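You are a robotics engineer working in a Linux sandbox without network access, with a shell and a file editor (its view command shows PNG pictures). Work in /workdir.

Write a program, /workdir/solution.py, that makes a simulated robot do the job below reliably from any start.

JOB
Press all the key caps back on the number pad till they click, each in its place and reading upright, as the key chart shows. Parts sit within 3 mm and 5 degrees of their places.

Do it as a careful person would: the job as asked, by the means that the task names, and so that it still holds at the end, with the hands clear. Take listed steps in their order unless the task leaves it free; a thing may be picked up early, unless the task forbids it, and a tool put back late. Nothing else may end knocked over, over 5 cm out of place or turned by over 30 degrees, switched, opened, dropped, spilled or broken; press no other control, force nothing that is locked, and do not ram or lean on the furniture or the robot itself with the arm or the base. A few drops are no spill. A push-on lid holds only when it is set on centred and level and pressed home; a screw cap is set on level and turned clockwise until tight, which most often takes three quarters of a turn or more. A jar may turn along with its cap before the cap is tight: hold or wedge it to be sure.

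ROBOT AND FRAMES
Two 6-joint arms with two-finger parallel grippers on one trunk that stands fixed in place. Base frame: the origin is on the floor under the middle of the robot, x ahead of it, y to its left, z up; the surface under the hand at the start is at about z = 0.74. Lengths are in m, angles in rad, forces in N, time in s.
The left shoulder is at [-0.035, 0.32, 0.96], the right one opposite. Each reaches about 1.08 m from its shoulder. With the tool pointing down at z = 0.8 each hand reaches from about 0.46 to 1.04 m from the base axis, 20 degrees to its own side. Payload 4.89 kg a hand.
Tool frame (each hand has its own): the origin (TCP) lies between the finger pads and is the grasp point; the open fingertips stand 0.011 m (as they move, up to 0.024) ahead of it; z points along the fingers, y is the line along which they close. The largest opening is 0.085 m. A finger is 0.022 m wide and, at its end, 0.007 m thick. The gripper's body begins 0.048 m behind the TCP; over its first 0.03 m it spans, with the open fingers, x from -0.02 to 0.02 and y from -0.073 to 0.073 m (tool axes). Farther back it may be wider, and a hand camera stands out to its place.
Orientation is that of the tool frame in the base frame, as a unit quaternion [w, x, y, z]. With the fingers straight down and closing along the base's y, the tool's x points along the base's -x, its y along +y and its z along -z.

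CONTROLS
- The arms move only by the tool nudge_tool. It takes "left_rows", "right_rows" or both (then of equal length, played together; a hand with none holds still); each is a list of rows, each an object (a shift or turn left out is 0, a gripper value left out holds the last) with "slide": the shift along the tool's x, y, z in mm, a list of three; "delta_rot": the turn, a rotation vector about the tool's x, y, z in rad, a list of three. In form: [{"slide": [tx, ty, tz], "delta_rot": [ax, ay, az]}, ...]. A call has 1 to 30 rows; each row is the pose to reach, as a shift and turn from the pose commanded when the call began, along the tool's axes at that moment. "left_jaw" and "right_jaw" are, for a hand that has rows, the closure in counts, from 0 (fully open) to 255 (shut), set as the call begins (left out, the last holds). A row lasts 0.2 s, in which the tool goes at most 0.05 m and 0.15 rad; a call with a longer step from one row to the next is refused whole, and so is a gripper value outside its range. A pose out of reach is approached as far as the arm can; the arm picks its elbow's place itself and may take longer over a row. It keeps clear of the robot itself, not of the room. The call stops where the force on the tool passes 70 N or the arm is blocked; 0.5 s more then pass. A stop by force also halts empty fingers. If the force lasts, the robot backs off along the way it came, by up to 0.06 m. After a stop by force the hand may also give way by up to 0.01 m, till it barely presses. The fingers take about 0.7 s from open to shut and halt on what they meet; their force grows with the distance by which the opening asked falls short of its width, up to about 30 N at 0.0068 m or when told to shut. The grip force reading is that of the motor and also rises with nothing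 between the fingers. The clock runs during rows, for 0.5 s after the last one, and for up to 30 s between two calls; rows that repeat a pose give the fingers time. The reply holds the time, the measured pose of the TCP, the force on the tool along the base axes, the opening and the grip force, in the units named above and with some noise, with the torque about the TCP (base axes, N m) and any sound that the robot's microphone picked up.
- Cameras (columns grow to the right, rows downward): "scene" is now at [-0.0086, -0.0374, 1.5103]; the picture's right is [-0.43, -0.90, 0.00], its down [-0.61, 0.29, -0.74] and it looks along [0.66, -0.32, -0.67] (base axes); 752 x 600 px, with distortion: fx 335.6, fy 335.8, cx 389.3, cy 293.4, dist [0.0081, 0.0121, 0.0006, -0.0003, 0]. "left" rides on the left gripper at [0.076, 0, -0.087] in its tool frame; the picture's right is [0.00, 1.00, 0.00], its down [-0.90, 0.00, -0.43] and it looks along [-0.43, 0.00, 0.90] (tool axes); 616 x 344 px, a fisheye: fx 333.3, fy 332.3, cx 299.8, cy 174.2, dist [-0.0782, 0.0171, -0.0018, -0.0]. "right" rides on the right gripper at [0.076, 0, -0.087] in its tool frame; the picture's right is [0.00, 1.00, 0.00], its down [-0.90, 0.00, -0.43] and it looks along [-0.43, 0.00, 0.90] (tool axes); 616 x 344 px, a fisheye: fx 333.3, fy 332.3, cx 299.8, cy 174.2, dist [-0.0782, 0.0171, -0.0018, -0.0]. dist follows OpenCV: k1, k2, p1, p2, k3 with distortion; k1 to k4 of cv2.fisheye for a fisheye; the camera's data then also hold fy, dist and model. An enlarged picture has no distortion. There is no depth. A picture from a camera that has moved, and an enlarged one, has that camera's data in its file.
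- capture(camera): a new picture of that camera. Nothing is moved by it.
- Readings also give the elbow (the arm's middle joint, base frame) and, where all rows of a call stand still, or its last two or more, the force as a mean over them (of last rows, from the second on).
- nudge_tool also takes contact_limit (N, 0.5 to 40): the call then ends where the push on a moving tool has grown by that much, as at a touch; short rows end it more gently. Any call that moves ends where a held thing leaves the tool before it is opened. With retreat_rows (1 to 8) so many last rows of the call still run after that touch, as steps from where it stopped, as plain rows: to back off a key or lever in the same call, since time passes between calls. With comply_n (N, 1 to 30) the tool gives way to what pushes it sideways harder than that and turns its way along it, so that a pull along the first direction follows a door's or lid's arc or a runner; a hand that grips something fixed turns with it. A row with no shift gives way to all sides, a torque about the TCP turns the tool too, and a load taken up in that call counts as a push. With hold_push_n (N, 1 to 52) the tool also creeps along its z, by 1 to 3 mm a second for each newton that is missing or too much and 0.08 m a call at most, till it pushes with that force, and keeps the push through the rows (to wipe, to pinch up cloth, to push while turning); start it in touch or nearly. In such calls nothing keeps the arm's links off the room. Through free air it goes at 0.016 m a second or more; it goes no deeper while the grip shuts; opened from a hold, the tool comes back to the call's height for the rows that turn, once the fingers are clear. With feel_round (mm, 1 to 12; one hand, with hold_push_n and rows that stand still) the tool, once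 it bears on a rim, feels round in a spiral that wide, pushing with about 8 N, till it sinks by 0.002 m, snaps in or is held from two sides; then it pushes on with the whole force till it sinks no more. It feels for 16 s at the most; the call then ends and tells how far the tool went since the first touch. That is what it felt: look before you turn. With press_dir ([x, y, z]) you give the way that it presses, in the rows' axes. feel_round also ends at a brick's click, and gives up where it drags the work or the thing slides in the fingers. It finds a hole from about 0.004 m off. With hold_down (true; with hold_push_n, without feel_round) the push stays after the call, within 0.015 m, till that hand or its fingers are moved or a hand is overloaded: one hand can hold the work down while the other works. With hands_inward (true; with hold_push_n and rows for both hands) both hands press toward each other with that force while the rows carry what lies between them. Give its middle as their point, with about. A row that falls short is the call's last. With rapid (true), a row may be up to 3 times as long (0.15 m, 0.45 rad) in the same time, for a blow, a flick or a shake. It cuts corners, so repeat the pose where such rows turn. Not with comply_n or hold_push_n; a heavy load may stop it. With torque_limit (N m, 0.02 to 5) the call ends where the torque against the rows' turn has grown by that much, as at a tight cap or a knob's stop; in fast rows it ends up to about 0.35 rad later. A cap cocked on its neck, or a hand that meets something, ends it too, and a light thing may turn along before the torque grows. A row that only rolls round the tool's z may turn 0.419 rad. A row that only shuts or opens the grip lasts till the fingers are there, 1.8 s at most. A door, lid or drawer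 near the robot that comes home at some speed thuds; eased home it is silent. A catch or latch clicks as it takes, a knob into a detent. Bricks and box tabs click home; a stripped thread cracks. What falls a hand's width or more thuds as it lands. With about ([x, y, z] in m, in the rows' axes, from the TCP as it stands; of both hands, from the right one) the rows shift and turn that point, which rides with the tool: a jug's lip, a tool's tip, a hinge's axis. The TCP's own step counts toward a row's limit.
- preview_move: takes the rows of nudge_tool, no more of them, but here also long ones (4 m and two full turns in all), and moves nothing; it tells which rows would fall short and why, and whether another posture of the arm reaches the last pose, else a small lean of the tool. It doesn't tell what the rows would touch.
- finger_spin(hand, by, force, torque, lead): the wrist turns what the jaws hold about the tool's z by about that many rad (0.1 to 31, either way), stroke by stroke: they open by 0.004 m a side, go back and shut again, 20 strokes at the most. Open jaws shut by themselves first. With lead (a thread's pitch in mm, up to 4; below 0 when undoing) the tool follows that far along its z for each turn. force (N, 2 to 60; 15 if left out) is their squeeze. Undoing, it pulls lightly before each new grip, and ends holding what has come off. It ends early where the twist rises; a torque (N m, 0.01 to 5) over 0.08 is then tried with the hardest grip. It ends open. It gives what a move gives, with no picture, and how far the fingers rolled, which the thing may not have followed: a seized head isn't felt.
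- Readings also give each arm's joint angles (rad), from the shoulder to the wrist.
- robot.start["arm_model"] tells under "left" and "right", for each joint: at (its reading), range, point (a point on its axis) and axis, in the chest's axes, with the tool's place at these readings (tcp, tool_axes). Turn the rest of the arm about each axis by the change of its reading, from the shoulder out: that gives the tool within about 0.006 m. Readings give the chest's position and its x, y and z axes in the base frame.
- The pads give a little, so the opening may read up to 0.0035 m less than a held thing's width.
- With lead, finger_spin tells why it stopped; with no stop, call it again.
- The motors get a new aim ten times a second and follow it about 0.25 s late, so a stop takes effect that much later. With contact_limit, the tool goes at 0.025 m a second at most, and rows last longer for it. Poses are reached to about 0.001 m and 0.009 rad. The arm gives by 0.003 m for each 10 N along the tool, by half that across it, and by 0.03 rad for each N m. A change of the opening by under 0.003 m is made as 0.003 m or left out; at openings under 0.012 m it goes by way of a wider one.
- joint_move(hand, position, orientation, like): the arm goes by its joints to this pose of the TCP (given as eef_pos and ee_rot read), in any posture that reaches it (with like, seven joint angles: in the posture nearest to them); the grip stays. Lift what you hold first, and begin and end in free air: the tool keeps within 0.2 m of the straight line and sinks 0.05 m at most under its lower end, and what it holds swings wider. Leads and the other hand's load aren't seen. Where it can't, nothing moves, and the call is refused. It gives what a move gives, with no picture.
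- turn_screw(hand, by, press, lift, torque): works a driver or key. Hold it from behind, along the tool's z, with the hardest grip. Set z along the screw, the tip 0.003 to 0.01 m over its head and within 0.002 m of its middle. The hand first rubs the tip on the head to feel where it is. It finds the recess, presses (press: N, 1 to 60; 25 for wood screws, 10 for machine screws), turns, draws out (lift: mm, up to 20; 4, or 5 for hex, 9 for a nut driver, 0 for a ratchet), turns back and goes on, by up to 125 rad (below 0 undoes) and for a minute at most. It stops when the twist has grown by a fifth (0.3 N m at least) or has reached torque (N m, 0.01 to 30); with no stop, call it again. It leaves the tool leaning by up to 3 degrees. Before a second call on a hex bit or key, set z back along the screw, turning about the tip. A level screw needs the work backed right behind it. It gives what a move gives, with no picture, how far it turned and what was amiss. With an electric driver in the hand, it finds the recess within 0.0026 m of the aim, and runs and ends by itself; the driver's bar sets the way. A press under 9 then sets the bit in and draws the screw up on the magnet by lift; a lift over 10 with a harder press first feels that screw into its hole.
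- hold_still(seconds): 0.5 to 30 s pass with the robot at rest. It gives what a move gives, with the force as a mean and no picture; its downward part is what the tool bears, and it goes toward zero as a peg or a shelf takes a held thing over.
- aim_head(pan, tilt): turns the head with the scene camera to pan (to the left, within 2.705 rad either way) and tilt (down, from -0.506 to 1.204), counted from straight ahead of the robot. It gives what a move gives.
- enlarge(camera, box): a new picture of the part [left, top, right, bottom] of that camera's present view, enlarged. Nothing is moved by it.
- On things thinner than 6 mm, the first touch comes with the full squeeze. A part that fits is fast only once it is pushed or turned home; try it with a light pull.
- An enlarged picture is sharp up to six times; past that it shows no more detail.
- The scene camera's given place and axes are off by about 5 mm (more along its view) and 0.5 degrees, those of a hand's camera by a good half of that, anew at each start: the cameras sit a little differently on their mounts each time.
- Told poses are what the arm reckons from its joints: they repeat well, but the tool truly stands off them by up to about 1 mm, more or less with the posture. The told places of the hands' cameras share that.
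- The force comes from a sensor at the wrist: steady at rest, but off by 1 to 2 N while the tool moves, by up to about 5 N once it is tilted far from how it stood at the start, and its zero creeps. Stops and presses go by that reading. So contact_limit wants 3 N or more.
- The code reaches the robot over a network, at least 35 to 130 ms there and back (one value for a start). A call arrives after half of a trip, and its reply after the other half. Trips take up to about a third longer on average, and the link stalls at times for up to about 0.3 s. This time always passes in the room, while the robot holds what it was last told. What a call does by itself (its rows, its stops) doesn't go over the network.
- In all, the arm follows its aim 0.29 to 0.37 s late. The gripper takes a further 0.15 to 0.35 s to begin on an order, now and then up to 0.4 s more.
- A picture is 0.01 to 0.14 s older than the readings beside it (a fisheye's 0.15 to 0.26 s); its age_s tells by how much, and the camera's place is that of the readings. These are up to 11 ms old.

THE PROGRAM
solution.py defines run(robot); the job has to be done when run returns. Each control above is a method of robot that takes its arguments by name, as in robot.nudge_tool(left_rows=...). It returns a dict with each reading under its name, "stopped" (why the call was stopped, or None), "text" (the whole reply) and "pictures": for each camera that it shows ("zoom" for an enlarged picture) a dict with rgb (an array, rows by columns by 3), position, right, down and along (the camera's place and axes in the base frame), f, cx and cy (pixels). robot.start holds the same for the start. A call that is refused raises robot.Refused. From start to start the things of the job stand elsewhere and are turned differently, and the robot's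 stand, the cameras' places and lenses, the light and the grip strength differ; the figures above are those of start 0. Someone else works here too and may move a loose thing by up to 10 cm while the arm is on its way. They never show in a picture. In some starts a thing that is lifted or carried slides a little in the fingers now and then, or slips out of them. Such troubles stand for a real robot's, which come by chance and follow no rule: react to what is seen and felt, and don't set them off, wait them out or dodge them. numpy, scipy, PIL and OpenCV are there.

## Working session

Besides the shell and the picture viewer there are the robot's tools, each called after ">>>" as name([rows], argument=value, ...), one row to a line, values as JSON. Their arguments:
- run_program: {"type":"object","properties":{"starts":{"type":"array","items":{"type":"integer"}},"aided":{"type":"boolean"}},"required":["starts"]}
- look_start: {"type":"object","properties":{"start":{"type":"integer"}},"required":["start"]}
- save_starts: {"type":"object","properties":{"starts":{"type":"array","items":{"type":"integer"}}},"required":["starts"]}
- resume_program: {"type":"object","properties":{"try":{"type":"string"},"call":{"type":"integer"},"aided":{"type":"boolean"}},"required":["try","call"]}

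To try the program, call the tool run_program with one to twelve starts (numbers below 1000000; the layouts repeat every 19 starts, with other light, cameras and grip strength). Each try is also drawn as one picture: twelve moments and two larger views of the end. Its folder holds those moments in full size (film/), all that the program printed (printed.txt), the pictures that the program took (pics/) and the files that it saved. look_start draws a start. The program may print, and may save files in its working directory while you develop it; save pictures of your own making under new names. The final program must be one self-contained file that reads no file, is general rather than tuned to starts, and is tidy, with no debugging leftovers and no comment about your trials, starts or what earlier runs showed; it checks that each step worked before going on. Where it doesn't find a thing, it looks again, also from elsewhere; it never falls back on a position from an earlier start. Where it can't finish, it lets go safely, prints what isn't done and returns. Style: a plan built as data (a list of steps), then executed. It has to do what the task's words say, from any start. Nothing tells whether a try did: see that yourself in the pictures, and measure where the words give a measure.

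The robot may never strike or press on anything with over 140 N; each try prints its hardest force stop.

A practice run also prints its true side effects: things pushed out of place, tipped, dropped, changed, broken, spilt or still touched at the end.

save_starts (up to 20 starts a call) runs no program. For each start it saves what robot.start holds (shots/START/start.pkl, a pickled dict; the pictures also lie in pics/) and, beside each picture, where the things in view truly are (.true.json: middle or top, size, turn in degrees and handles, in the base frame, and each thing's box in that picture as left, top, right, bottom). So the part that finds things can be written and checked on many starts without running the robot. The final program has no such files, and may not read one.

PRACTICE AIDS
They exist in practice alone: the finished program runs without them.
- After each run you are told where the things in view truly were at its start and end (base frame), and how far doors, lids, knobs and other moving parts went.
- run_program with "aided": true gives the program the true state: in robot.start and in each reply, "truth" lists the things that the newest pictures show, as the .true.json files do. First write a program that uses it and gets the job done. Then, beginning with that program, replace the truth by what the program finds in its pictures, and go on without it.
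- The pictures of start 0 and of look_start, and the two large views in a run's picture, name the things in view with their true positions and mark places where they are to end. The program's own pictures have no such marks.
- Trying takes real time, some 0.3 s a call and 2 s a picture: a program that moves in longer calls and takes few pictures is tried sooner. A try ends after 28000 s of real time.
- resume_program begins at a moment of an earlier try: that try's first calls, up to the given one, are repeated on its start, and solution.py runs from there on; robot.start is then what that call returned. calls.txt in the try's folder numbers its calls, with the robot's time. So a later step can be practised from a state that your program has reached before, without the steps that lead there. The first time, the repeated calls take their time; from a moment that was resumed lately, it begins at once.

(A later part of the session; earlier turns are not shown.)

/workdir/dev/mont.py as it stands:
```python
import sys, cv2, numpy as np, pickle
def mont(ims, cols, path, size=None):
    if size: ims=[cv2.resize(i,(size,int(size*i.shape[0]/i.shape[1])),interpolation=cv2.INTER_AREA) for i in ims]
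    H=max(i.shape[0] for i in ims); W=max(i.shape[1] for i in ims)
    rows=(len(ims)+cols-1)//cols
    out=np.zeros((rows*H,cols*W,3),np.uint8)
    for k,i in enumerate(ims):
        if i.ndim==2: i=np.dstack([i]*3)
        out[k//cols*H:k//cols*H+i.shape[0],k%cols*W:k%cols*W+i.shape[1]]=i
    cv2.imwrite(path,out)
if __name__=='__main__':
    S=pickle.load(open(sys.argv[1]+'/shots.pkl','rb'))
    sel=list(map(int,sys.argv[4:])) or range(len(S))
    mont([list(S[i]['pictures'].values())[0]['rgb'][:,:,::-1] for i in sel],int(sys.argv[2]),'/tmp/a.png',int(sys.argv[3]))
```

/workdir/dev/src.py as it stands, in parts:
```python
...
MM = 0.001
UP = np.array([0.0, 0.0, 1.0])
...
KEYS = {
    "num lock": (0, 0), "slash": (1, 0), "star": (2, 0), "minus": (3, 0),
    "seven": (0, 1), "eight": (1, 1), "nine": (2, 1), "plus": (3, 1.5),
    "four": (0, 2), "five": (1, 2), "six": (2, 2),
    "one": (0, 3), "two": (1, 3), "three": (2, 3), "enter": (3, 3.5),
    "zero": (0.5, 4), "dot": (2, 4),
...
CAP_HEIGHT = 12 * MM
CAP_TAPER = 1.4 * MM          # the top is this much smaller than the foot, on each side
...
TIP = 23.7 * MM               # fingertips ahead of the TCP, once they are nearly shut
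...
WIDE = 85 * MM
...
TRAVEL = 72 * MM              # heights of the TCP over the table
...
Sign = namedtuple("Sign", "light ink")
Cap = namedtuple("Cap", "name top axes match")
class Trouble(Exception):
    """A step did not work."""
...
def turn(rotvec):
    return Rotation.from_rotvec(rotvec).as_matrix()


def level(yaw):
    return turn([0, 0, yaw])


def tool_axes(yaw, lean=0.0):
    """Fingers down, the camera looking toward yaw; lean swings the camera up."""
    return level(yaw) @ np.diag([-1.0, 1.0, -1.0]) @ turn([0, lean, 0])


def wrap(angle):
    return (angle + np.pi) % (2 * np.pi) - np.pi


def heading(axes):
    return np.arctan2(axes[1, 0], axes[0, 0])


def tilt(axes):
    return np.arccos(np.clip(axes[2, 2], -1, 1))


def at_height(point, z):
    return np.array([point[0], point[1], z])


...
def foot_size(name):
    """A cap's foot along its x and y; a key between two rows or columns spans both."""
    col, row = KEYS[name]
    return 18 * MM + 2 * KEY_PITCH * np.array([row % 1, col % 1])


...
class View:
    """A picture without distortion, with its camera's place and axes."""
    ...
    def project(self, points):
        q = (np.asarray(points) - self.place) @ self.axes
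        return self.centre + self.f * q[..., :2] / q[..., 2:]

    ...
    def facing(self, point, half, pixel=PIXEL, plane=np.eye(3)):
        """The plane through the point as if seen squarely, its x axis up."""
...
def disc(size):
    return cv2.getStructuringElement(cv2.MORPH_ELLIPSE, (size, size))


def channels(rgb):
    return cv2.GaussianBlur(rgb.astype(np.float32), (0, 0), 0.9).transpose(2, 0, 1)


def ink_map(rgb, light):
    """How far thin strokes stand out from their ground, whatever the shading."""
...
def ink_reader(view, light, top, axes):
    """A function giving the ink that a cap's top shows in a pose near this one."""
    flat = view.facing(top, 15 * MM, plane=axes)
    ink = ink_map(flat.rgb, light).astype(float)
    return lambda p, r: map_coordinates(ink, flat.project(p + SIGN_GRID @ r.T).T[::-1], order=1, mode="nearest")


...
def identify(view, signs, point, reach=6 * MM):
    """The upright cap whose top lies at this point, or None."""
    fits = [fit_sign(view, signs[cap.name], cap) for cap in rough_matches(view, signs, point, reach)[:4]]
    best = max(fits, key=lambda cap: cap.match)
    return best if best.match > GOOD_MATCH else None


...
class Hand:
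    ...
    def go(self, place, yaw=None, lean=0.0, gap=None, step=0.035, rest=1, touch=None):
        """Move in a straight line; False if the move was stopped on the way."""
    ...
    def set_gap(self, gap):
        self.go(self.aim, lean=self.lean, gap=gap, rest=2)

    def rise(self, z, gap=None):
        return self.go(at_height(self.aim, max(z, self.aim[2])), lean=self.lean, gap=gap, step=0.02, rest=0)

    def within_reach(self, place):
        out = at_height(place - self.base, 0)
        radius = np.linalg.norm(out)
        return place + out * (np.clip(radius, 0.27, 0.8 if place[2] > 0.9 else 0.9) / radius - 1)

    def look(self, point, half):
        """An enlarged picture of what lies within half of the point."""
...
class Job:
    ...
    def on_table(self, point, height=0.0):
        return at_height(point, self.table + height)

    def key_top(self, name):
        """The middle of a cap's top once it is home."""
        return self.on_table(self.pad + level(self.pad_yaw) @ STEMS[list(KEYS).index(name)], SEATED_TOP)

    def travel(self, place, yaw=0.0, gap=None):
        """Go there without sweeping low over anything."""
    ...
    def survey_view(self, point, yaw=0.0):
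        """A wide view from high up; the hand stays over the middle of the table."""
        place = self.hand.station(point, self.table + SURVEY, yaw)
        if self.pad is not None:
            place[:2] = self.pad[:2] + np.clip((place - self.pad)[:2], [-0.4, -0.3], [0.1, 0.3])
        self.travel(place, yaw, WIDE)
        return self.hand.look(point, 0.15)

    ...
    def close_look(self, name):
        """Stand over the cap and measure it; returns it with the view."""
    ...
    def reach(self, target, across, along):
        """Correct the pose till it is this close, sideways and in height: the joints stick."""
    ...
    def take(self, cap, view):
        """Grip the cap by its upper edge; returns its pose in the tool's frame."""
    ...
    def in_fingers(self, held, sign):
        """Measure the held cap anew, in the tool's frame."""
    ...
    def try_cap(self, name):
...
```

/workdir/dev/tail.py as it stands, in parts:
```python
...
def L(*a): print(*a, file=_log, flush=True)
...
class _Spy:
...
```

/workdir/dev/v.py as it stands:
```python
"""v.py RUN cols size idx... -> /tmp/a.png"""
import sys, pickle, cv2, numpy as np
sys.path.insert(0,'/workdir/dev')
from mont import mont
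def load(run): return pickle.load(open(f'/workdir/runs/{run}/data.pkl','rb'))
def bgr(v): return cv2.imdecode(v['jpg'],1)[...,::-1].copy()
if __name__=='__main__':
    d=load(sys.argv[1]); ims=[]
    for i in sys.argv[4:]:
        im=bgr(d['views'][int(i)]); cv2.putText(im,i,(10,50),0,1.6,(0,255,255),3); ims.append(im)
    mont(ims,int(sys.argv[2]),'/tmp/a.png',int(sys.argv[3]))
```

```bash
cd /workdir; grep -c . runs/011_start*/log.txt; grep LOST runs/011_start*/log.txt | cut -c1-150; for s in 0 1 2 7; do echo $s; sed -E 's/^(num )?[a-z]+ //' runs/011_start$s/log.txt | awk '{print $1,$2,$4,$5,$7,$9,$10,$11}' | sort | awk '{k=$1" "$2; a[k]=a[k]" "$4 $6$7$8; f[k]=$3" "$5} END{for(k in a) print k,f[k],a[k]}' | sed 's/0\.01//g'; done
```

```text
runs/011_start0/log.txt:28
runs/011_start1/log.txt:28
runs/011_start2/log.txt:28
runs/011_start7/log.txt:28
runs/011_start2/log.txt:slash 8 0 g 0.0 0.0 f 26.4 LOST leg0  [-55, -65, -39] 0.746 0
0
3 14.2 52 3.3  52[0,0,1] 52[0,0,0] 52[0,0,0] 52[0,1,0] 52[0,0,0] 52[-1,0,-1] 52[-1,0,0]
5 0 6 29.4  56[0,0,0] 56[0,1,0] 56[0,-1,1] 56[1,1,-1] 56[-1,0,-1] 56[0,1,0] 6[0,0,0]
8 0 68 29.3  64[0,-1,0] 64[-1,0,0] 64[0,0,0] 64[0,1,0] 64[-1,-1,0] 64[0,0,0] 68[1,1,1]
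3 0 52 30.0  52[0,0,0] 52[0,0,1] 52[-1,0,0] 52[0,0,0] 52[0,0,0] 52[0,1,0] 52[1,1,0]
1
3 14.2 53 3.2  53[0,-1,0] 53[0,-1,1] 53[0,-1,0] 53[-1,-2,0] 53[0,-1,0] 53[-1,-1,0] 53[-1,-2,0]
5 0 6 43.3  56[0,-2,0] 56[0,-2,0] 56[0,-1,0] 56[1,0,0] 56[0,-1,0] 6[1,0,0] 6[0,-1,1]
8 0 67 42.5  63[0,-1,0] 63[0,-2,0] 63[0,-2,1] 63[0,0,0] 63[1,-1,0] 63[0,0,0] 67[-1,-2,0]
3 0 53 43.5  53[1,-2,0] 53[-1,0,0] 53[1,-1,1] 53[0,-1,0] 53[0,-1,1] 53[1,-1,0] 53[1,-1,0]
2
3 14.2 56 3.1  52[0,-1,0] 52[0,0,0] 52[-1,1,0] 56[-1,0,0] 56[0,0,0] 56[0,0,0] 56[1,-1,1]
5 0 6 33.1  6[0,1,0] 6[1,-1,0] 6[-1,0,1] 6[0,1,0] 6[0,0,0] 6[-1,0,0] 6[0,0,0]
8 0 68 32.9  0.0leg0[-55,-65, 64[0,0,0] 68[0,1,0] 68[0,-1,0] 68[-1,-1,0] 68[0,0,0] 68[-1,-1,0]
3 0 56 32.7  52[0,0,0] 52[0,0,0] 52[0,0,0] 52[0,0,0] 52[0,0,0] 52[1,0,0] 56[0,0,0]
7
3 14.2 55 3.9  53[0,0,0] 53[1,1,0] 53[0,0,0] 53[0,0,0] 55[0,0,0] 55[0,0,1] 55[0,0,0]
5 0 6 34.2  55[-1,1,0] 6[0,0,1] 6[0,0,0] 6[1,-1,1] 6[0,-1,0] 6[0,0,0] 6[0,1,0]
8 0 68 34.1  64[0,0,0] 64[1,0,1] 68[0,0,0] 68[0,0,0] 68[0,0,0] 68[0,1,1] 68[0,-1,1]
3 0 55 33.4  53[1,0,0] 53[0,0,0] 53[0,0,0] 53[0,0,0] 53[0,1,0] 53[0,1,1] 55[0,0,0]
```

```bash
cd /workdir
cat > dev/harness.py <<'E'

def restored(robot, run, start):
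    import pickle
    d = pickle.load(open(f'/workdir/runs/{run}/data.pkl', 'rb'))
    first = pickle.load(open(f'/workdir/shots/{start}/start.pkl', 'rb'))
    class R:
        def __getattr__(s, k): return getattr(robot, k)
    r = R(); r.start = first
    job = Job(r); h = job.hand
    h.reply = robot.start if 'right_eef_pos' in robot.start else robot.hold_still(seconds=0.5)
    h.aim, h.aim_axes, h.yaw = h.place, h.axes, heading(h.axes @ tool_axes(0))
    h.mount, h.mount_axes = d['mount']
    job.pad, job.pad_yaw, job.table = d['pad'], d['pad_yaw'], d['table']
    job.signs = {k: Sign(*v) for k, v in d['signs'].items()}
    return job
def truth(r, name):
    return [(t['centre'], t['yaw'], t['tilt']) for t in r.get('truth', []) if t['name'] == name + ' key cap']
E
cat > dev/exp2.py <<'E'

def run(robot):
    job = restored(robot, '010_start0', 0); hand = job.hand
    top = np.array([556.1, -338.0, 751.8]) * MM
    for depth, gap in MODES:
        grip = top + (TIP - depth * MM) * UP
        job.travel(job.on_table(top, TRAVEL), np.radians(27.1), gap=25 * MM)
        hand.go(grip + 7 * MM * UP); hand.go(grip, step=2.5 * MM, touch=5); job.reach(grip, 1.2 * MM, 0.5 * MM)
        hand.set_gap(gap * MM)
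        over = job.on_table(job.key_top('num lock'), TRAVEL)
        ok = hand.rise(over[2]) and hand.go(over, 0.0, rest=2)
        print(depth, gap, ok, hand.reply['stopped'], hand.place, hand.gap, truth(robot.capture(camera='right'), 'num lock'))
        if not ok: break
        job.travel(grip + 5 * MM * UP, np.radians(27.1)); hand.go(grip, step=2 * MM, touch=4); hand.set_gap(25 * MM)
MODES = [(8, 0), (3, 14.2), (3, 0), (3, 0), (3, 0), (3, 0), (3, 0), (3, 0), (3, 0), (3, 0)]
E
cat dev/src.py dev/harness.py dev/exp2.py > solution.py; sed -n 72,78p runs/010_start0/calls.txt
```

```text
72 79.6 s enlarge
73 80.1 s enlarge
74 83.6 s nudge_tool
75 86.1 s nudge_tool
76 86.2 s enlarge
77 88.6 s nudge_tool
78 90.1 s nudge_tool
```

>>> resume_program(try="010_start0", call=75, aided=true)

```text
start 0: the program ran to its end; ended at 97 s after 8 calls; force stops 0; side effects: none; picture: runs/012_start0/film.png
truly, at the start (base frame, m): num lock key cap middle [0.556, -0.338, 0.746], turned -63.0 degrees; slash key cap middle [0.879, -0.495, 0.746], turned 97.0 degrees; star key cap middle [0.653, -0.357, 0.746], turned 89.0 degrees; minus key cap middle [0.861, -0.625, 0.746], turned 57.0 degrees; seven key cap middle [0.672, -0.583, 0.746], turned -103.0 degrees; eight key cap middle [0.701, -0.524, 0.746], turned -4.0 degrees; nine key cap middle [0.643, -0.204, 0.746], turned -15.0 degrees; plus key cap middle [0.83, -0.533, 0.746], turned -36.0 degrees; four key cap middle [0.742, -0.525, 0.746], turned 69.0 degrees; five key cap middle [0.756, -0.646, 0.746], turned -46.0 degrees; six key cap middle [0.715, -0.569, 0.746], turned 161.0 degrees; one key cap middle [0.615, -0.371, 0.746], turned -175.0 degrees; two key cap middle [0.791, -0.339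, 0.746], turned 150.0 degrees; three key cap middle [0.717, -0.268, 0.746], turned 120.0 degrees; enter key cap middle [0.873, -0.355, 0.746], turned -28.0 degrees; zero key cap middle [0.719, -0.352, 0.746], turned 156.0 degrees
truly, at the end (base frame, m): num lock key cap middle [0.751, -0.421, 0.769], turned 26.0 degrees; slash key cap middle [0.879, -0.495, 0.746], turned 97.0 degrees; star key cap middle [0.653, -0.357, 0.746], turned 89.0 degrees; minus key cap middle [0.861, -0.625, 0.746], turned 57.0 degrees; seven key cap middle [0.672, -0.583, 0.746], turned -103.0 degrees; eight key cap middle [0.701, -0.524, 0.746], turned -4.0 degrees; nine key cap middle [0.643, -0.204, 0.746], turned -15.0 degrees; plus key cap middle [0.83, -0.533, 0.746], turned -36.0 degrees; four key cap middle [0.742, -0.525, 0.746], turned 69.0 degrees; five key cap middle [0.756, -0.646, 0.746], turned -46.0 degrees; six key cap middle [0.715, -0.569, 0.746], turned 161.0 degrees; one key cap middle [0.615, -0.371, 0.746], turned -175.0 degrees; two key cap middle [0.791, -0.339, 0.746], turned 150.0 degrees; three key cap middle [0.717, -0.268, 0.746], turned 120.0 degrees; enter key cap middle [0.873, -0.355, 0.746], turned -28.0 degrees; zero key cap middle [0.719, -0.352, 0.746], turned 156.0 degrees
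8 0 False stopped in row 9 (right hand): the held thing left the tool; the commanded pose is now the measured one [ 0.7939 -0.4117  0.8117] 0.0 [([0.751, -0.421, 0.769], 26.0, 97)]
```

```bash
cd /workdir
cat > dev/t2.py <<'E'
import sys; sys.path.insert(0,'/workdir/dev')
from src import *
from v import load
from mont import mont
d=load('010_start0'); signs={k:Sign(*v) for k,v in d['signs'].items()}
def V(i):
    v=d['views'][i]; return View(cv2.imdecode(v['jpg'],1),v['f'],v['centre'],v['place'],v['axes'])
ims=[]
for n,a,b in (('one',397,398),('three',600,601),('dot',816,817),('dot',818,819),('slash',204,205),('four',388,389)):
    va,vb=V(a),V(b); p=d['views'][a]['point']; cap=identify(va,signs,at_height(p,d['table']+.012))
    ia=ink_reader(va,signs[n].light,cap.top,cap.axes)(cap.top,cap.axes).reshape(45,45)
    q=d['views'][b]['point']; ax=level(d['pad_yaw'])
    fl=vb.facing(q,15*MM,plane=ax); ib=ink_map(fl.rgb,signs[n].light)
    for im in (np.uint8(np.clip(ia*300,0,255)),fl.rgb[...,::-1]*2,np.uint8(np.clip(ib*300,0,255))): ims.append(cv2.resize(im,(200,200)))
mont(ims,6,'/tmp/a.png')
E
python3 dev/t2.py
```

```text
(no output)
```

View /tmp/a.png

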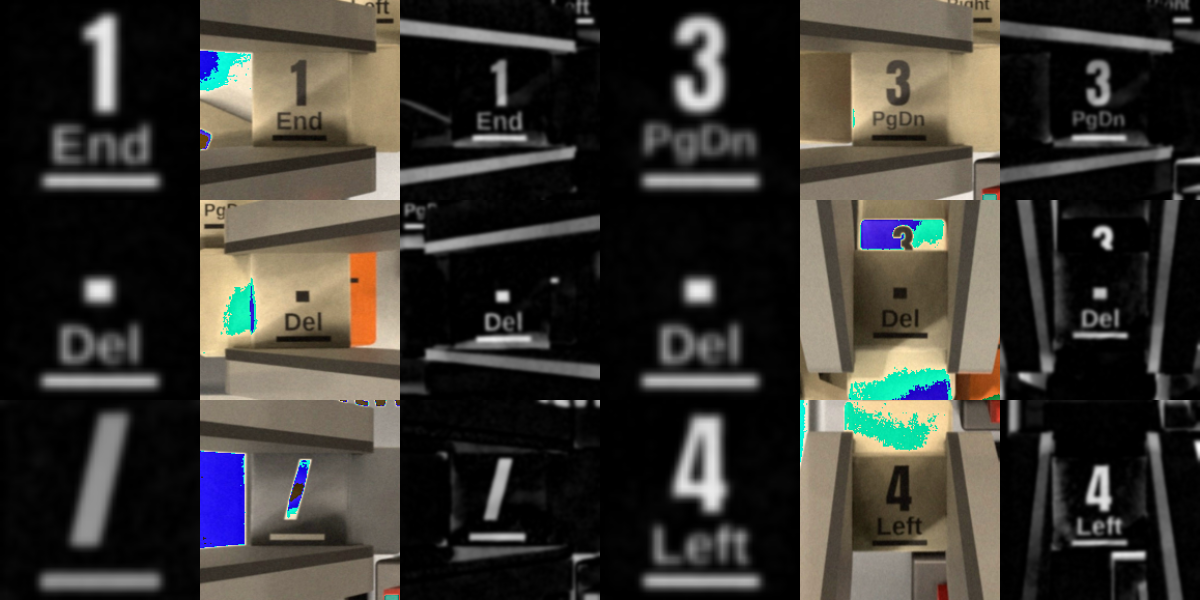

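```bash
cd /workdir && cat > dev/t3.py <<'E'
import sys; sys.path.insert(0,'/workdir/dev')
from src import *
from v import load
from mont import mont
d=load('010_start0')
def V(i):
    v=d['views'][i]; return View(cv2.imdecode(v['jpg'],1),v['f'],v['centre'],v['place'],v['axes'])
ims=[]
for i in (2,3,4):
    v=V(i); fl=v.facing(at_height(d['pad'],d['table']+0.016),0.08,0.4*MM); im=np.ascontiguousarray(np.uint8(255*(fl.rgb[...,::-1]/255.)**0.6))
    for k in range(-7,8):
        cv2.line(im,(200+25*k,0),(200+25*k,8),(0,0,255)); cv2.line(im,(0,200+25*k),(8,200+25*k),(0,0,255))
    ims.append(im); print(i, np.round((v.place-d['pad'])*1000))
mont(ims,3,'/tmp/a.png')
E
python3 dev/t3.py
cat > dev/exp3.py <<'E'

def run(robot):
    rng = np.random.default_rng(int(abs(robot.start['right_eef_pos'][0]) * 1e5))
    spy = _Spy(robot); job = Job(spy); hand = job.hand; cases = []
    try:
        for f in (job.clear_left_arm, job.find_pad, job.read_chart, job.feel_table, job.measure_pad, job.survey): f()
        names = list(KEYS); k = int(rng.integers(3, 9))
        def carry(held, sign):
            yaw = wrap(job.pad_yaw - heading(tool_axes(0) @ held.axes) + 0.3) - 0.3
            over = job.on_table(job.key_top(held.name), TRAVEL)
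            if not (hand.rise(over[2]) and hand.go(over, yaw, rest=2)): raise Trouble('slip')
            job.in_fingers(held, sign); return held
        job.carry = carry
        for n in names[:k]:
            try: job.try_cap(n)
            except Trouble: hand.rise(job.table + TRAVEL)
        def overview():
            job.survey_view(job.on_table(job.pad)); return len(_views) - 1
        for n in names[k:]:
            before = overview()
            try:
                cap, view = job.close_look(n); job.take(cap, view)
            except Trouble: continue
            aim = job.on_table(job.pad + [rng.uniform(-.06, .04), rng.uniform(-.065, .065), 0], TRAVEL + 0.008)
            hand.rise(aim[2]); hand.go(aim, rng.uniform(-1.5, 1.5), lean=rng.uniform(0.2, 1.0))
            hand.go(aim + [rng.uniform(-.02, .02), rng.uniform(-.02, .02), 0], lean=hand.lean, gap=WIDE, step=0.01, rest=2)
            job.loose.pop(n)
            after = overview()
            r = robot.capture(camera='right')
            t = [t for t in r['truth'] if t['name'] == n + ' key cap']
            if not t: continue
            p = np.array(t[0]['centre']); first = len(_views)
            for dx, dy in ((-0.13, 0), (-0.06, 0.11), (-0.03, 0), (-0.06, -0.11)):
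                job.travel(hand.within_reach(p + [dx, dy, 0.19] - tool_axes(0) @ hand.mount), gap=WIDE); hand.look(p, 0.04)
            cases.append(dict(name=n, truth=t[0], before=before, after=after, views=list(range(first, first + 4)), seated=set(job.seated)))
            L('CASE', n, t[0]['centre'], t[0]['tilt'])
    finally:
        j = job
        pickle.dump(dict(cases=cases, views=_views, trace=_trace, signs={k: tuple(v) for k, v in (j.signs or {}).items()}, pad=j.pad, pad_yaw=j.pad_yaw, table=j.table, mount=(j.hand.mount, j.hand.mount_axes)), open('data.pkl', 'wb'))
E
cat dev/src.py dev/tail.py dev/exp3.py > solution.py
```

```text
2 [-73.  70. 223.]
3 [-73. -71. 222.]
4 [ -3.  65. 203.]
```

View /tmp/a.png

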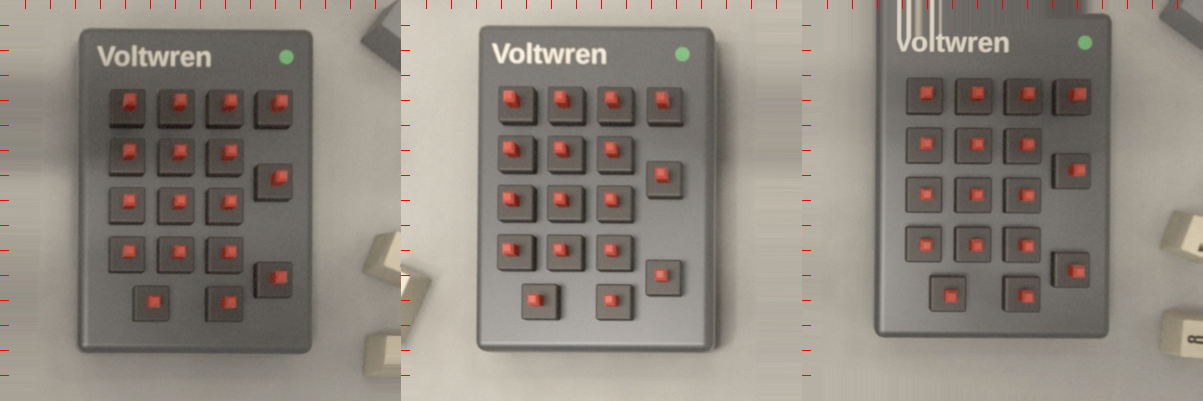

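>>> run_program(starts=[1,7,11,13], aided=true)

```text
start 1: the program ran to its end; ended at 759 s after 505 calls; force stops 0; side effects: none; picture: runs/013_start1/film.png
truly, at the start (base frame, m): num lock key cap middle [0.519, -0.411, 0.746], turned -76.0 degrees; slash key cap middle [0.541, -0.35, 0.746], turned -20.0 degrees; star key cap middle [0.733, -0.413, 0.746], turned 172.0 degrees; minus key cap middle [0.687, -0.329, 0.746], turned 39.0 degrees; seven key cap middle [0.419, -0.682, 0.746], turned 144.0 degrees; eight key cap middle [0.736, -0.551, 0.746], turned 96.0 degrees; nine key cap middle [0.486, -0.33, 0.746], turned 153.0 degrees; plus key cap middle [0.637, -0.275, 0.746], turned 77.0 degrees; four key cap middle [0.392, -0.644, 0.746], turned -82.0 degrees; five key cap middle [0.589, -0.32, 0.746], turned -68.0 degrees; six key cap middle [0.56, -0.647, 0.746], turned -87.0 degrees; one key cap middle [0.693, -0.192, 0.746], turned -166.0 degrees; two key cap middle [0.342, -0.422, 0.746], turned -36.0 degrees; three key cap middle [0.44, -0.235, 0.746], turned 91.0 degrees; enter key cap middle [0.41, -0.519, 0.746], turned -53.0 degrees; zero key cap middle [0.478, -0.565, 0.746], turned -2.0 degrees
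truly, at the end (base frame, m): num lock key cap middle [0.646, -0.411, 0.767], turned -90.0 degrees; slash key cap middle [0.646, -0.43, 0.767], turned -89.0 degrees; star key cap middle [0.646, -0.449, 0.767], turned -90.0 degrees; minus key cap middle [0.562, -0.467, 0.767], turned -39.0 degrees; seven key cap middle [0.632, -0.303, 0.746], turned 178.0 degrees; eight key cap middle [0.564, -0.378, 0.746], turned -129.0 degrees; nine key cap middle [0.525, -0.368, 0.746], turned 169.0 degrees; plus key cap middle [0.578, -0.438, 0.771], turned -5.0 degrees; four key cap middle [0.522, -0.437, 0.746], turned 22.0 degrees; five key cap middle [0.525, -0.393, 0.746], turned 149.0 degrees; six key cap middle [0.588, -0.503, 0.748], turned -27.0 degrees; one key cap middle [0.632, -0.47, 0.766], turned 2.0 degrees; two key cap middle [0.54, -0.416, 0.748], turned -75.0 degrees; three key cap middle [0.545, -0.385, 0.75], turned -160.0 degrees; enter key cap middle [0.605, -0.494, 0.757], turned -133.0 degrees; zero key cap middle [0.597, -0.305, 0.746], turned 74.0 degrees

start 7: the program ran to its end; ended at 683 s after 485 calls; force stops 0; side effects: none; picture: runs/013_start7/film.png
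truly, at the start (base frame, m): num lock key cap middle [0.681, -0.198, 0.746], turned -44.0 degrees; slash key cap middle [0.673, -0.385, 0.746], turned -19.0 degrees; star key cap middle [0.866, -0.526, 0.746], turned -70.0 degrees; minus key cap middle [0.779, -0.609, 0.746], turned 55.0 degrees; seven key cap middle [0.658, -0.516, 0.746], turned 112.0 degrees; eight key cap middle [0.869, -0.358, 0.746], turned -5.0 degrees; nine key cap middle [0.752, -0.296, 0.746], turned 13.0 degrees; plus key cap middle [0.851, -0.187, 0.746], turned 99.0 degrees; four key cap middle [0.792, -0.54, 0.746], turned -20.0 degrees; five key cap middle [0.886, -0.575, 0.746], turned -12.0 degrees; six key cap middle [0.824, -0.622, 0.746], turned 42.0 degrees; one key cap middle [0.617, -0.315, 0.746], turned -89.0 degrees; two key cap middle [0.718, -0.431, 0.746], turned -4.0 degrees; three key cap middle [0.907, -0.365, 0.746], turned 139.0 degrees; enter key cap middle [0.854, -0.278, 0.746], turned 19.0 degrees; zero key cap middle [0.58, -0.629, 0.746], turned -161.0 degrees
truly, at the end (base frame, m): num lock key cap middle [0.848, -0.411, 0.767], turned -89.0 degrees; slash key cap middle [0.848, -0.43, 0.767], turned -90.0 degrees; star key cap middle [0.847, -0.449, 0.767], turned -91.0 degrees; minus key cap middle [0.847, -0.468, 0.767], turned -90.0 degrees; seven key cap middle [0.829, -0.411, 0.767], turned -90.0 degrees; eight key cap middle [0.829, -0.43, 0.768], turned -90.0 degrees; nine key cap middle [0.763, -0.52, 0.748], turned -12.0 degrees; plus key cap middle [0.859, -0.187, 0.746], turned 104.0 degrees; four key cap middle [0.755, -0.564, 0.746], turned -40.0 degrees; five key cap middle [0.782, -0.525, 0.748], turned -67.0 degrees; six key cap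 middle [0.791, -0.543, 0.746], turned -151.0 degrees; one key cap middle [0.778, -0.315, 0.748], turned 39.0 degrees; two key cap middle [0.785, -0.343, 0.746], turned 3.0 degrees; three key cap middle [0.735, -0.494, 0.748], turned -165.0 degrees; enter key cap middle [0.802, -0.451, 0.769], turned 180.0 degrees; zero key cap middle [0.81, -0.343, 0.751], turned 52.0 degrees

start 11: the program ran to its end; ended at 727 s after 510 calls; force stops 0; side effects: none; picture: runs/013_start11/film.png
truly, at the start (base frame, m): num lock key cap middle [0.54, -0.27, 0.746], turned -162.0 degrees; slash key cap middle [0.41, -0.679, 0.746], turned -53.0 degrees; star key cap middle [0.353, -0.337, 0.746], turned -178.0 degrees; minus key cap middle [0.632, -0.2, 0.746], turned 159.0 degrees; seven key cap middle [0.46, -0.443, 0.746], turned 44.0 degrees; eight key cap middle [0.583, -0.562, 0.746], turned -19.0 degrees; nine key cap middle [0.385, -0.465, 0.746], turned -120.0 degrees; plus key cap middle [0.611, -0.255, 0.746], turned 22.0 degrees; four key cap middle [0.693, -0.721, 0.746], turned 81.0 degrees; five key cap middle [0.651, -0.558, 0.746], turned 150.0 degrees; six key cap middle [0.434, -0.525, 0.746], turned -74.0 degrees; one key cap middle [0.594, -0.324, 0.746], turned -67.0 degrees; two key cap middle [0.564, -0.229, 0.746], turned -81.0 degrees; three key cap middle [0.679, -0.364, 0.746], turned 82.0 degrees; enter key cap middle [0.725, -0.331, 0.746], turned -35.0 degrees; zero key cap middle [0.519, -0.536, 0.746], turned -100.0 degrees
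truly, at the end (base frame, m): num lock key cap middle [0.646, -0.411, 0.767], turned -90.0 degrees; slash key cap middle [0.646, -0.43, 0.767], turned -90.0 degrees; star key cap middle [0.646, -0.449, 0.767], turned -90.0 degrees; minus key cap middle [0.646, -0.468, 0.767], turned -90.0 degrees; seven key cap middle [0.627, -0.411, 0.767], turned -90.0 degrees; eight key cap middle [0.51, -0.38, 0.746], turned -146.0 degrees; nine key cap middle [0.615, -0.439, 0.769], turned -76.0 degrees; plus key cap middle [0.618, -0.346, 0.748], turned 32.0 degrees; four key cap middle [0.598, -0.244, 0.746], turned -32.0 degrees; five key cap middle [0.633, -0.427, 0.774], turned -84.0 degrees; six key cap middle [0.466, -0.398, 0.746], turned -23.0 degrees; one key cap middle [0.584, -0.529, 0.748], turned -125.0 degrees; two key cap middle [0.563, -0.438, 0.765], turned -84.0 degrees; three key cap middle [0.581, -0.434, 0.772], turned 35.0 degrees; enter key cap middle [0.54, -0.36, 0.748], turned 76.0 degrees; zero key cap middle [0.463, -0.428, 0.748], turned 177.0 degrees

start 13: the program ran to its end; ended at 703 s after 474 calls; force stops 0; side effects: none; picture: runs/013_start13/film.png
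truly, at the start (base frame, m): num lock key cap middle [0.492, -0.298, 0.746], turned 10.0 degrees; slash key cap middle [0.545, -0.626, 0.746], turned -137.0 degrees; star key cap middle [0.457, -0.213, 0.746], turned -122.0 degrees; minus key cap middle [0.706, -0.581, 0.746], turned -141.0 degrees; seven key cap middle [0.766, -0.683, 0.746], turned 172.0 degrees; eight key cap middle [0.529, -0.439, 0.746], turned 57.0 degrees; nine key cap middle [0.495, -0.363, 0.746], turned 103.0 degrees; plus key cap middle [0.766, -0.417, 0.746], turned 153.0 degrees; four key cap middle [0.556, -0.726, 0.746], turned 136.0 degrees; five key cap middle [0.746, -0.524, 0.746], turned -47.0 degrees; six key cap middle [0.659, -0.58, 0.746], turned 55.0 degrees; one key cap middle [0.635, -0.337, 0.746], turned 39.0 degrees; two key cap middle [0.553, -0.327, 0.746], turned -158.0 degrees; three key cap middle [0.623, -0.286, 0.746], turned 69.0 degrees; enter key cap middle [0.758, -0.344, 0.746], turned -102.0 degrees; zero key cap middle [0.677, -0.641, 0.746], turned -58.0 degrees
truly, at the end (base frame, m): num lock key cap middle [0.696, -0.411, 0.767], turned -90.0 degrees; slash key cap middle [0.696, -0.43, 0.767], turned -90.0 degrees; star key cap middle [0.407, -0.299, 0.746], turned -145.0 degrees; minus key cap middle [0.696, -0.468, 0.767], turned -90.0 degrees; seven key cap middle [0.677, -0.411, 0.767], turned -90.0 degrees; eight key cap middle [0.677, -0.43, 0.767], turned -90.0 degrees; nine key cap middle [0.677, -0.449, 0.767], turned -88.0 degrees; plus key cap middle [0.668, -0.468, 0.767], turned -90.0 degrees; four key cap middle [0.519, -0.476, 0.748], turned 22.0 degrees; five key cap middle [0.702, -0.31, 0.748], turned 99.0 degrees; six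 key cap middle [0.618, -0.544, 0.748], turned 48.0 degrees; one key cap middle [0.538, -0.386, 0.748], turned 103.0 degrees; two key cap middle [0.615, -0.503, 0.748], turned 58.0 degrees; three key cap middle [0.576, -0.333, 0.746], turned -155.0 degrees; enter key cap middle [0.654, -0.341, 0.746], turned 27.0 degrees; zero key cap middle [0.604, -0.53, 0.748], turned 34.0 degrees
```

```bash
cd /workdir
grep -hE "TROUBLE|!" runs/013_start*/log.txt | cut -c1-170; grep -A5 "'eight'" runs/013_start7/log.txt | cut -c1-150; grep -h pressed runs/013_start*/log.txt | tr -d '\n ' | sed 's/pressed//g'; echo
cat > dev/t4.py <<'E'
import sys; sys.path.insert(0,'/workdir/dev')
from v import *
ims=[]
for s in (1,7,11,13):
    d=load(f'013_start{s}')
    for c in d['cases']:
        im=bgr(d['views'][c['views'][1]]); cv2.putText(im,f"{s} {c['name']} {c['truth']['tilt']}",(10,60),0,2,(0,255,255),4); ims.append(im)
mont(ims,9,'/tmp/a.png',155)
E
python3 dev/t4.py
```

```text
    ! 17 ['stopped in row 12 (right hand): the force on the tool changed by as much as was asked; the'] [0.4921, -0.4485, 0.7634] [0.1, 0.1, 0.9]
    ! 15 ['stopped in row 9 (right hand): the force on the tool changed by as much as was asked; the '] [0.5063, -0.4354, 0.7642] [-0.1, 0.7, 1.0]
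    ! 21 ['stopped in row 11 (right hand): the force on the tool changed by as much as was asked; the'] [0.5679, -0.4157, 0.764] [0.6, -0.3, 0.8]
  TROUBLE take the fingers did not shut on it call 130 view 47
    ! 252 ['stopped in row 14 (right hand): the held thing left the tool; the commanded pose is now th'] [0.6008, -0.3977, 0.82] [-0.5, -2.6, -3.0]
    ! 409 ['stopped in row 23 (right hand): the held thing left the tool; the commanded pose is now th'] [0.658, -0.4234, 0.8202] [0.5, 1.1, -0.1]
    ! 14 ['stopped in row 9 (right hand): the force on the tool changed by as much as was asked; the '] [0.676, -0.4457, 0.7639] [-0.1, -0.1, 0.6]
  TROUBLE try_cap it did not settle on its stem call 192 view 50
    ! 232 ['heard: thud', 'stopped in row 3 (right hand): the held thing left the tool; the commanded pose is now the'] [0.8508, -0.1875, 0.8208] [0.3, 0.0, -0.2]
('eight', [868.7, -358.1, 752.2], [0.0, 0.0, 84.8], 0.996) call 177 view 48
  take [0.4, -0.0, 20.7] gap 0.0153 yaw -5.2
  held [0.4, -0.0, -1.2] [1.1, -0.1, 0.3] 0.94 yaw -90.0 view 49
  rest ([-0.9, -0.3, 1.2], [0.0, 0.0, -0.4], 0.551)
  TROUBLE try_cap it did not settle on its stem call 192 view 50
('nine', [752.4, -296.6, 752.2], [0.0, 0.0, 102.6], 0.991) call 199 view 52
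[(-0.3,18.3)][(-0.5,19.0)][(-0.7,18.4)][(-0.3,18.0)][(-0.3,18.7)][(-0.3,18.2)][(-0.1,18.0)][(-0.2,19.2)][(0.0,17.9)][(0.1,17.9)][(-0.1,18.0)][(-0.2,18.2)][(-0.3,20.9)][(-0.3,18.2)][(0.2,19.2)][(0.0,15.0)][(0.0,16.1)][(-0.1,15.7)][(0.1,14.5)][(-0.1,15.4)]
```

View /tmp/a.png

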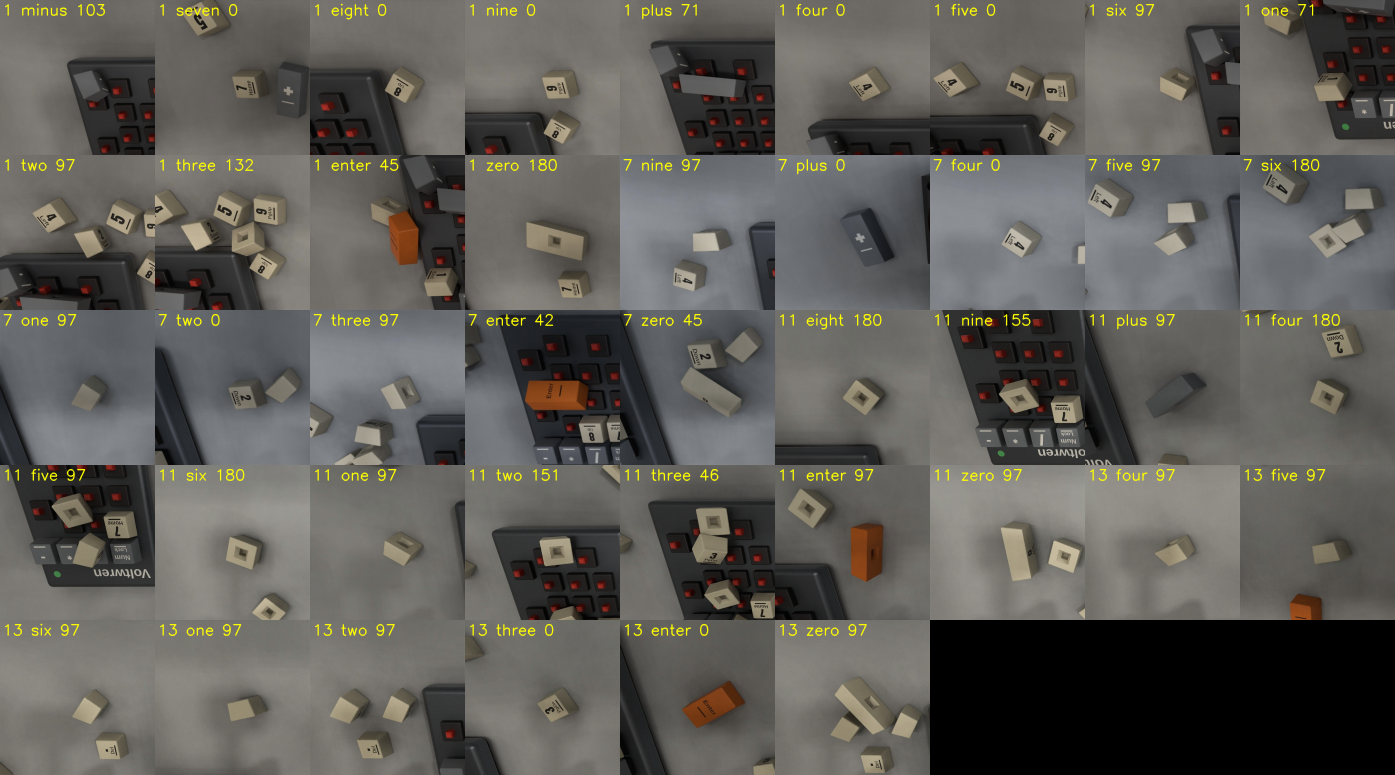

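```bash
cd /workdir && python3 dev/v.py 013_start7 3 400 48 49 50
```

```text
(no output)
```

View /tmp/a.png

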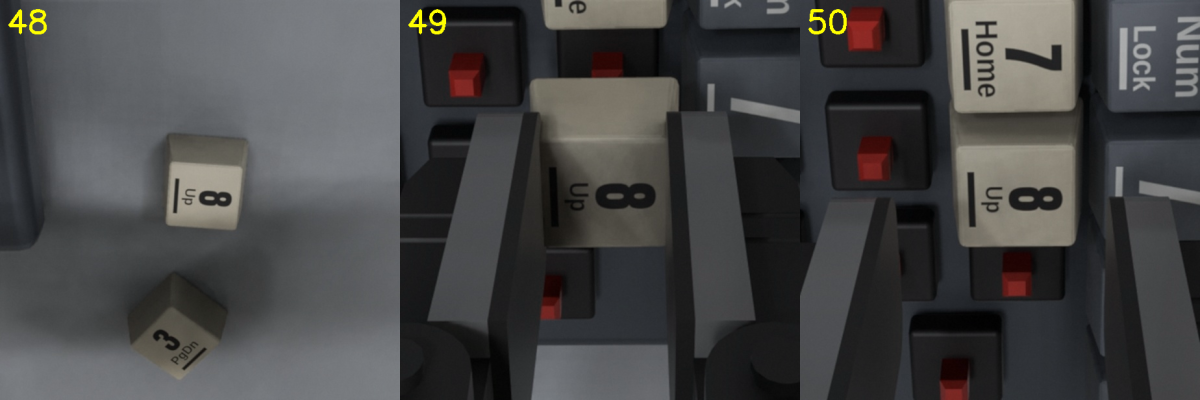

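```bash
cd /workdir && cat > dev/pose.py <<'E'
import sys; sys.path.insert(0,'/workdir/dev')
from src import *
from numpy.lib.stride_tricks import sliding_window_view

SOCKET = 9 * MM
EDGE_PIXEL = 0.25 * MM


class Shape:
    """A cap's edges and plain faces as sample points round its middle."""

    def __init__(self, name):
        half = foot_size(name) / 2
        ring = np.array([(1, 1), (-1, 1), (-1, -1), (1, -1)])
        foot, top, mouth = (np.c_[ring * size, np.full(4, z * CAP_HEIGHT)]
                            for size, z in ((half, -0.5), (half - CAP_TAPER, 0.5), (SOCKET / 2, -0.5)))
        self.corners = np.r_[foot, top]
        sides = np.cross(np.roll(foot, -1, 0) - foot, top - foot)
        self.normals = np.r_[sides / np.linalg.norm(sides, axis=1)[:, None], [UP, -UP]]
        edges, plain = [], []
        for i in range(4):
            j = (i + 1) % 4
            for a, b, faces in ((foot[i], foot[j], (i, 5)), (top[i], top[j], (i, 4)),
                                (foot[j], top[j], (i, j)), (mouth[i], mouth[j], (5, 5))):
                n = round(np.linalg.norm(b - a) / (4 * MM))
                edges += [(a + (b - a) * (k + 0.5) / n, (b - a) / n, faces) for k in range(n)]
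            for s in (0.15, 0.38, 0.62, 0.85):
                low, high, inner = (r[i] + s * (r[j] - r[i]) for r in (foot, top, mouth))
                plain += [(0.7 * low + 0.3 * high, i), (0.3 * low + 0.7 * high, i), ((low + inner) / 2, 5)]
        self.points, self.steps, self.faces = map(np.array, zip(*edges))
        self.plain, self.plain_faces = map(np.array, zip(*plain))


class EdgeView:
    """How strong a picture's edges are round a point, in each of 12 directions."""

    def __init__(self, view, point):
        sight = (view.place - point) / np.linalg.norm(view.place - point)
        plane = Rotation.align_vectors([sight], [UP])[0].as_matrix()
        self.view = view.facing(point, 55 * MM, EDGE_PIXEL, plane)
        r, g, b = np.log(channels(self.view.rgb) + 15)
        both = np.dstack([(r + g + b) / 3, 0.7 * (r - b)])
        inside = cv2.erode(self.view.seen.astype(np.uint8), disc(7))[..., None]
        dx, dy = (cv2.Sobel(both, -1, *d) * inside for d in ((1, 0), (0, 1)))
        maps = []
        for angle in np.arange(12) * np.pi / 12:
            c, s = np.cos(angle), np.sin(angle)
            across, along = np.linalg.norm(c * dy - s * dx, axis=2), np.linalg.norm(c * dx + s * dy, axis=2)
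            maps.append(np.maximum(across - 2 * along - 0.02, 0))
        maps = np.float32(maps)
        self.edges = maps / (maps + 0.08)
        self.rough = self.edges.max(0)
        self.near = {}

    def within(self, pixels):
        if pixels not in self.near:
            self.near[pixels] = np.array([cv2.GaussianBlur(cv2.dilate(m, disc(2 * pixels + 1)), (0, 0), 0.5 + 0.4 * pixels)
                                          for m in self.edges])
        return self.near[pixels]

    def outline(self, shape, middles, axes):
        """For each pose: pixels, directions and weights of the edge samples, and which faces show."""
        local = np.einsum("nij,ni->nj", axes, self.view.place - middles)
        shows = local @ shape.normals.T > 12 * MM
        turned = axes.transpose(0, 2, 1)
        points = middles[:, None] + shape.points @ turned
        pixels = self.view.project(points)
        steps = self.view.project(points + shape.steps @ turned) - pixels
        directions = np.round(np.arctan2(steps[..., 1], steps[..., 0]) * 12 / np.pi).astype(int) % 12
        weights = shows[:, shape.faces].any(2) * np.hypot(steps[..., 0], steps[..., 1])
        return pixels, directions, weights / weights.sum(1, keepdims=True), shows

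    def cell(self, pixels):
        return tuple(np.clip(np.round(pixels).astype(int), 0, len(self.rough) - 1).T[::-1].transpose(0, 2, 1))

    def agreement(self, shape, middles, axes, slack):
        pixels, directions, weights, shows = self.outline(shape, middles, axes)
        found = (self.within(slack)[(directions, *self.cell(pixels))] * weights).sum(1)
        plain = self.view.project(middles[:, None] + shape.plain @ axes.transpose(0, 2, 1))
        counted = shows[:, shape.plain_faces]
        return found - 0.5 * (self.rough[self.cell(plain)] * counted).sum(1) / counted.sum(1).clip(6)

    def sweep(self, shape, point, axes, middles):
        """The agreement, roughly, of every one of these turns at every one of these places."""
        pixels, directions, weights, _ = self.outline(shape, np.tile(point, (len(axes), 1)), axes)
        shifts = np.round((self.view.project(middles) - self.view.project(point)) / 5).astype(int)
        reach = np.abs(shifts).max()
        coarse = np.pad(self.within(4)[:, ::5, ::5], ((0, 0), (reach, reach), (reach, reach)))
        windows = sliding_window_view(coarse, (2 * reach + 1,) * 2, axis=(1, 2))
        rows, cols = self.cell(pixels / 5)
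        total = np.zeros((len(axes), *windows.shape[-2:]), np.float32)
        for k, weight in enumerate(weights.T.astype(np.float32)):
            total += weight[:, None, None] * windows[directions[:, k], rows[:, k], cols[:, k]]
        return total[:, shifts[:, 1] + reach, shifts[:, 0] + reach]


def fit_shape(views, name, point, middles):
    """The cap, lying in any way, that best fits the edges in all the views."""
    shape, views = Shape(name), [EdgeView(view, point) for view in views]
    axes = Rotation.random(3000, random_state=0).as_matrix()
    scores = sum(view.sweep(shape, point, axes, middles) for view in views)
    keep = np.argsort(-scores.max(1))[:200]
    middles, axes = middles[scores.argmax(1)[keep]], axes[keep]
    random = np.random.default_rng(0)
    for slack, count, rounds in ((3, 200, 25), (2, 60, 40), (1, 20, 80), (0, 8, 150)):
        middles, axes, scores = middles[:count], axes[:count], np.full(count, -9.0)
        for k in range(rounds):
            size = (slack + 0.5) * random.uniform(0.1, 1, (count, 1)) * (k > 0)
            tried = (middles + random.normal(0, 0.25 * MM, (count, 3)) * size,
                     axes @ turn(random.normal(0, 0.03, (count, 3)) * size))
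            new = np.mean([view.agreement(shape, *tried, slack) for view in views], 0)
            better = new > scores
            middles[better], axes[better], scores[better] = tried[0][better], tried[1][better], new[better]
        order = np.argsort(-scores)
        middles, axes, scores = middles[order], axes[order], scores[order]
    return Cap(name, middles[0] + axes[0][:, 2] * CAP_HEIGHT / 2, axes[0], scores[0])
E
cat > dev/t5.py <<'E'
from pose import *
from v import load
from mont import mont
import time
ims=[]; rng=np.random.default_rng(1)
for s in map(int,sys.argv[1:]):
    d=load(f'013_start{s}')
    def V(i):
        v=d['views'][i]; return View(cv2.imdecode(v['jpg'],1),v['f'],v['centre'],v['place'],v['axes'])
    for c in d['cases']:
        t=time.time(); p=np.array(c['truth']['centre']); views=[V(i) for i in c['views']]
        q=at_height(p+rng.uniform(-.005,.005,3),d['table']+0.024)
        g=np.mgrid[-10:11:2,-10:11:2,-18:19:2].reshape(3,-1).T*MM
        cap=fit_shape(views,c['name'],q,q+g); m=cap.top-cap.axes[:,2]*.006
        print(s,c['name'],np.round((m-p)*1000).astype(int),c['truth']['tilt'],round(np.degrees(tilt(cap.axes))),round(cap.match,2),round(time.time()-t,1),'BAD' if np.linalg.norm(m-p)>.003 or abs(c['truth']['tilt']-np.degrees(tilt(cap.axes)))>6 else '',flush=True)
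E
cd dev; export OMP_NUM_THREADS=1; (python3 t5.py 1 7 > /tmp/o1 2>&1 & python3 t5.py 11 13 > /tmp/o2 2>&1; wait); cat /tmp/o1 /tmp/o2
```

```text
1 minus [0 1 0] 103 101 0.61 3.0 
1 seven [-1  2 -1] 0 3 0.55 2.7 
1 eight [0 1 0] 0 2 0.54 2.8 
1 nine [0 2 0] 0 3 0.55 2.7 
1 plus [0 2 1] 71 71 0.7 2.6 
1 four [ 0  1 -1] 0 0 0.58 2.2 
1 five [ 0  2 -1] 0 2 0.56 2.0 
1 six [0 1 0] 97 95 0.59 2.1 
1 one [0 1 0] 71 73 0.71 2.5 
1 two [0 2 0] 97 95 0.66 2.7 
1 three [ 0  1 -1] 132 134 0.55 3.0 
1 enter [0 1 0] 45 46 0.62 3.6 
1 zero [-1  2  0] 180 179 0.73 3.0 
7 nine [0 0 0] 97 99 0.76 3.2 
7 plus [-1  0  0] 0 1 0.63 3.8 
7 four [0 0 0] 0 1 0.62 3.2 
7 five [-19  12   0] 97 97 0.76 3.1 BAD
7 six [-1  0  0] 180 178 0.65 3.2 
7 one [ 0 -1  1] 97 96 0.64 3.0 
7 two [0 0 0] 0 1 0.52 3.2 
7 three [ 0 -1  0] 97 91 0.57 3.1 BAD
7 enter [0 0 0] 42 42 0.64 3.4 
7 zero [0 0 0] 45 46 0.59 3.6 
11 eight [0 0 1] 180 179 0.73 2.8 
11 nine [0 0 1] 155 156 0.63 2.3 
11 plus [0 0 1] 97 96 0.6 2.9 
11 four [0 0 1] 180 177 0.68 2.1 
11 five [0 0 1] 97 96 0.64 2.1 
11 six [0 0 1] 180 176 0.68 2.6 
11 one [0 0 1] 97 96 0.64 2.7 
11 two [0 1 1] 151 151 0.7 2.6 
11 three [0 0 1] 46 46 0.63 2.2 
11 enter [ 1 -1  0] 97 96 0.72 2.5 
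11 zero [0 1 1] 97 92 0.63 2.5 
13 four [ 0 -1  0] 97 96 0.57 2.6 
13 five [0 0 0] 97 97 0.67 2.9 
13 six [1 0 0] 97 97 0.6 2.7 
13 one [ 1 -1  0] 97 98 0.67 2.3 
13 two [0 0 0] 97 97 0.61 2.2 
13 three [0 0 0] 0 1 0.56 2.1 
13 enter [0 0 1] 0 1 0.63 2.5 
13 zero [1 0 1] 97 96 0.65 2.5 
```

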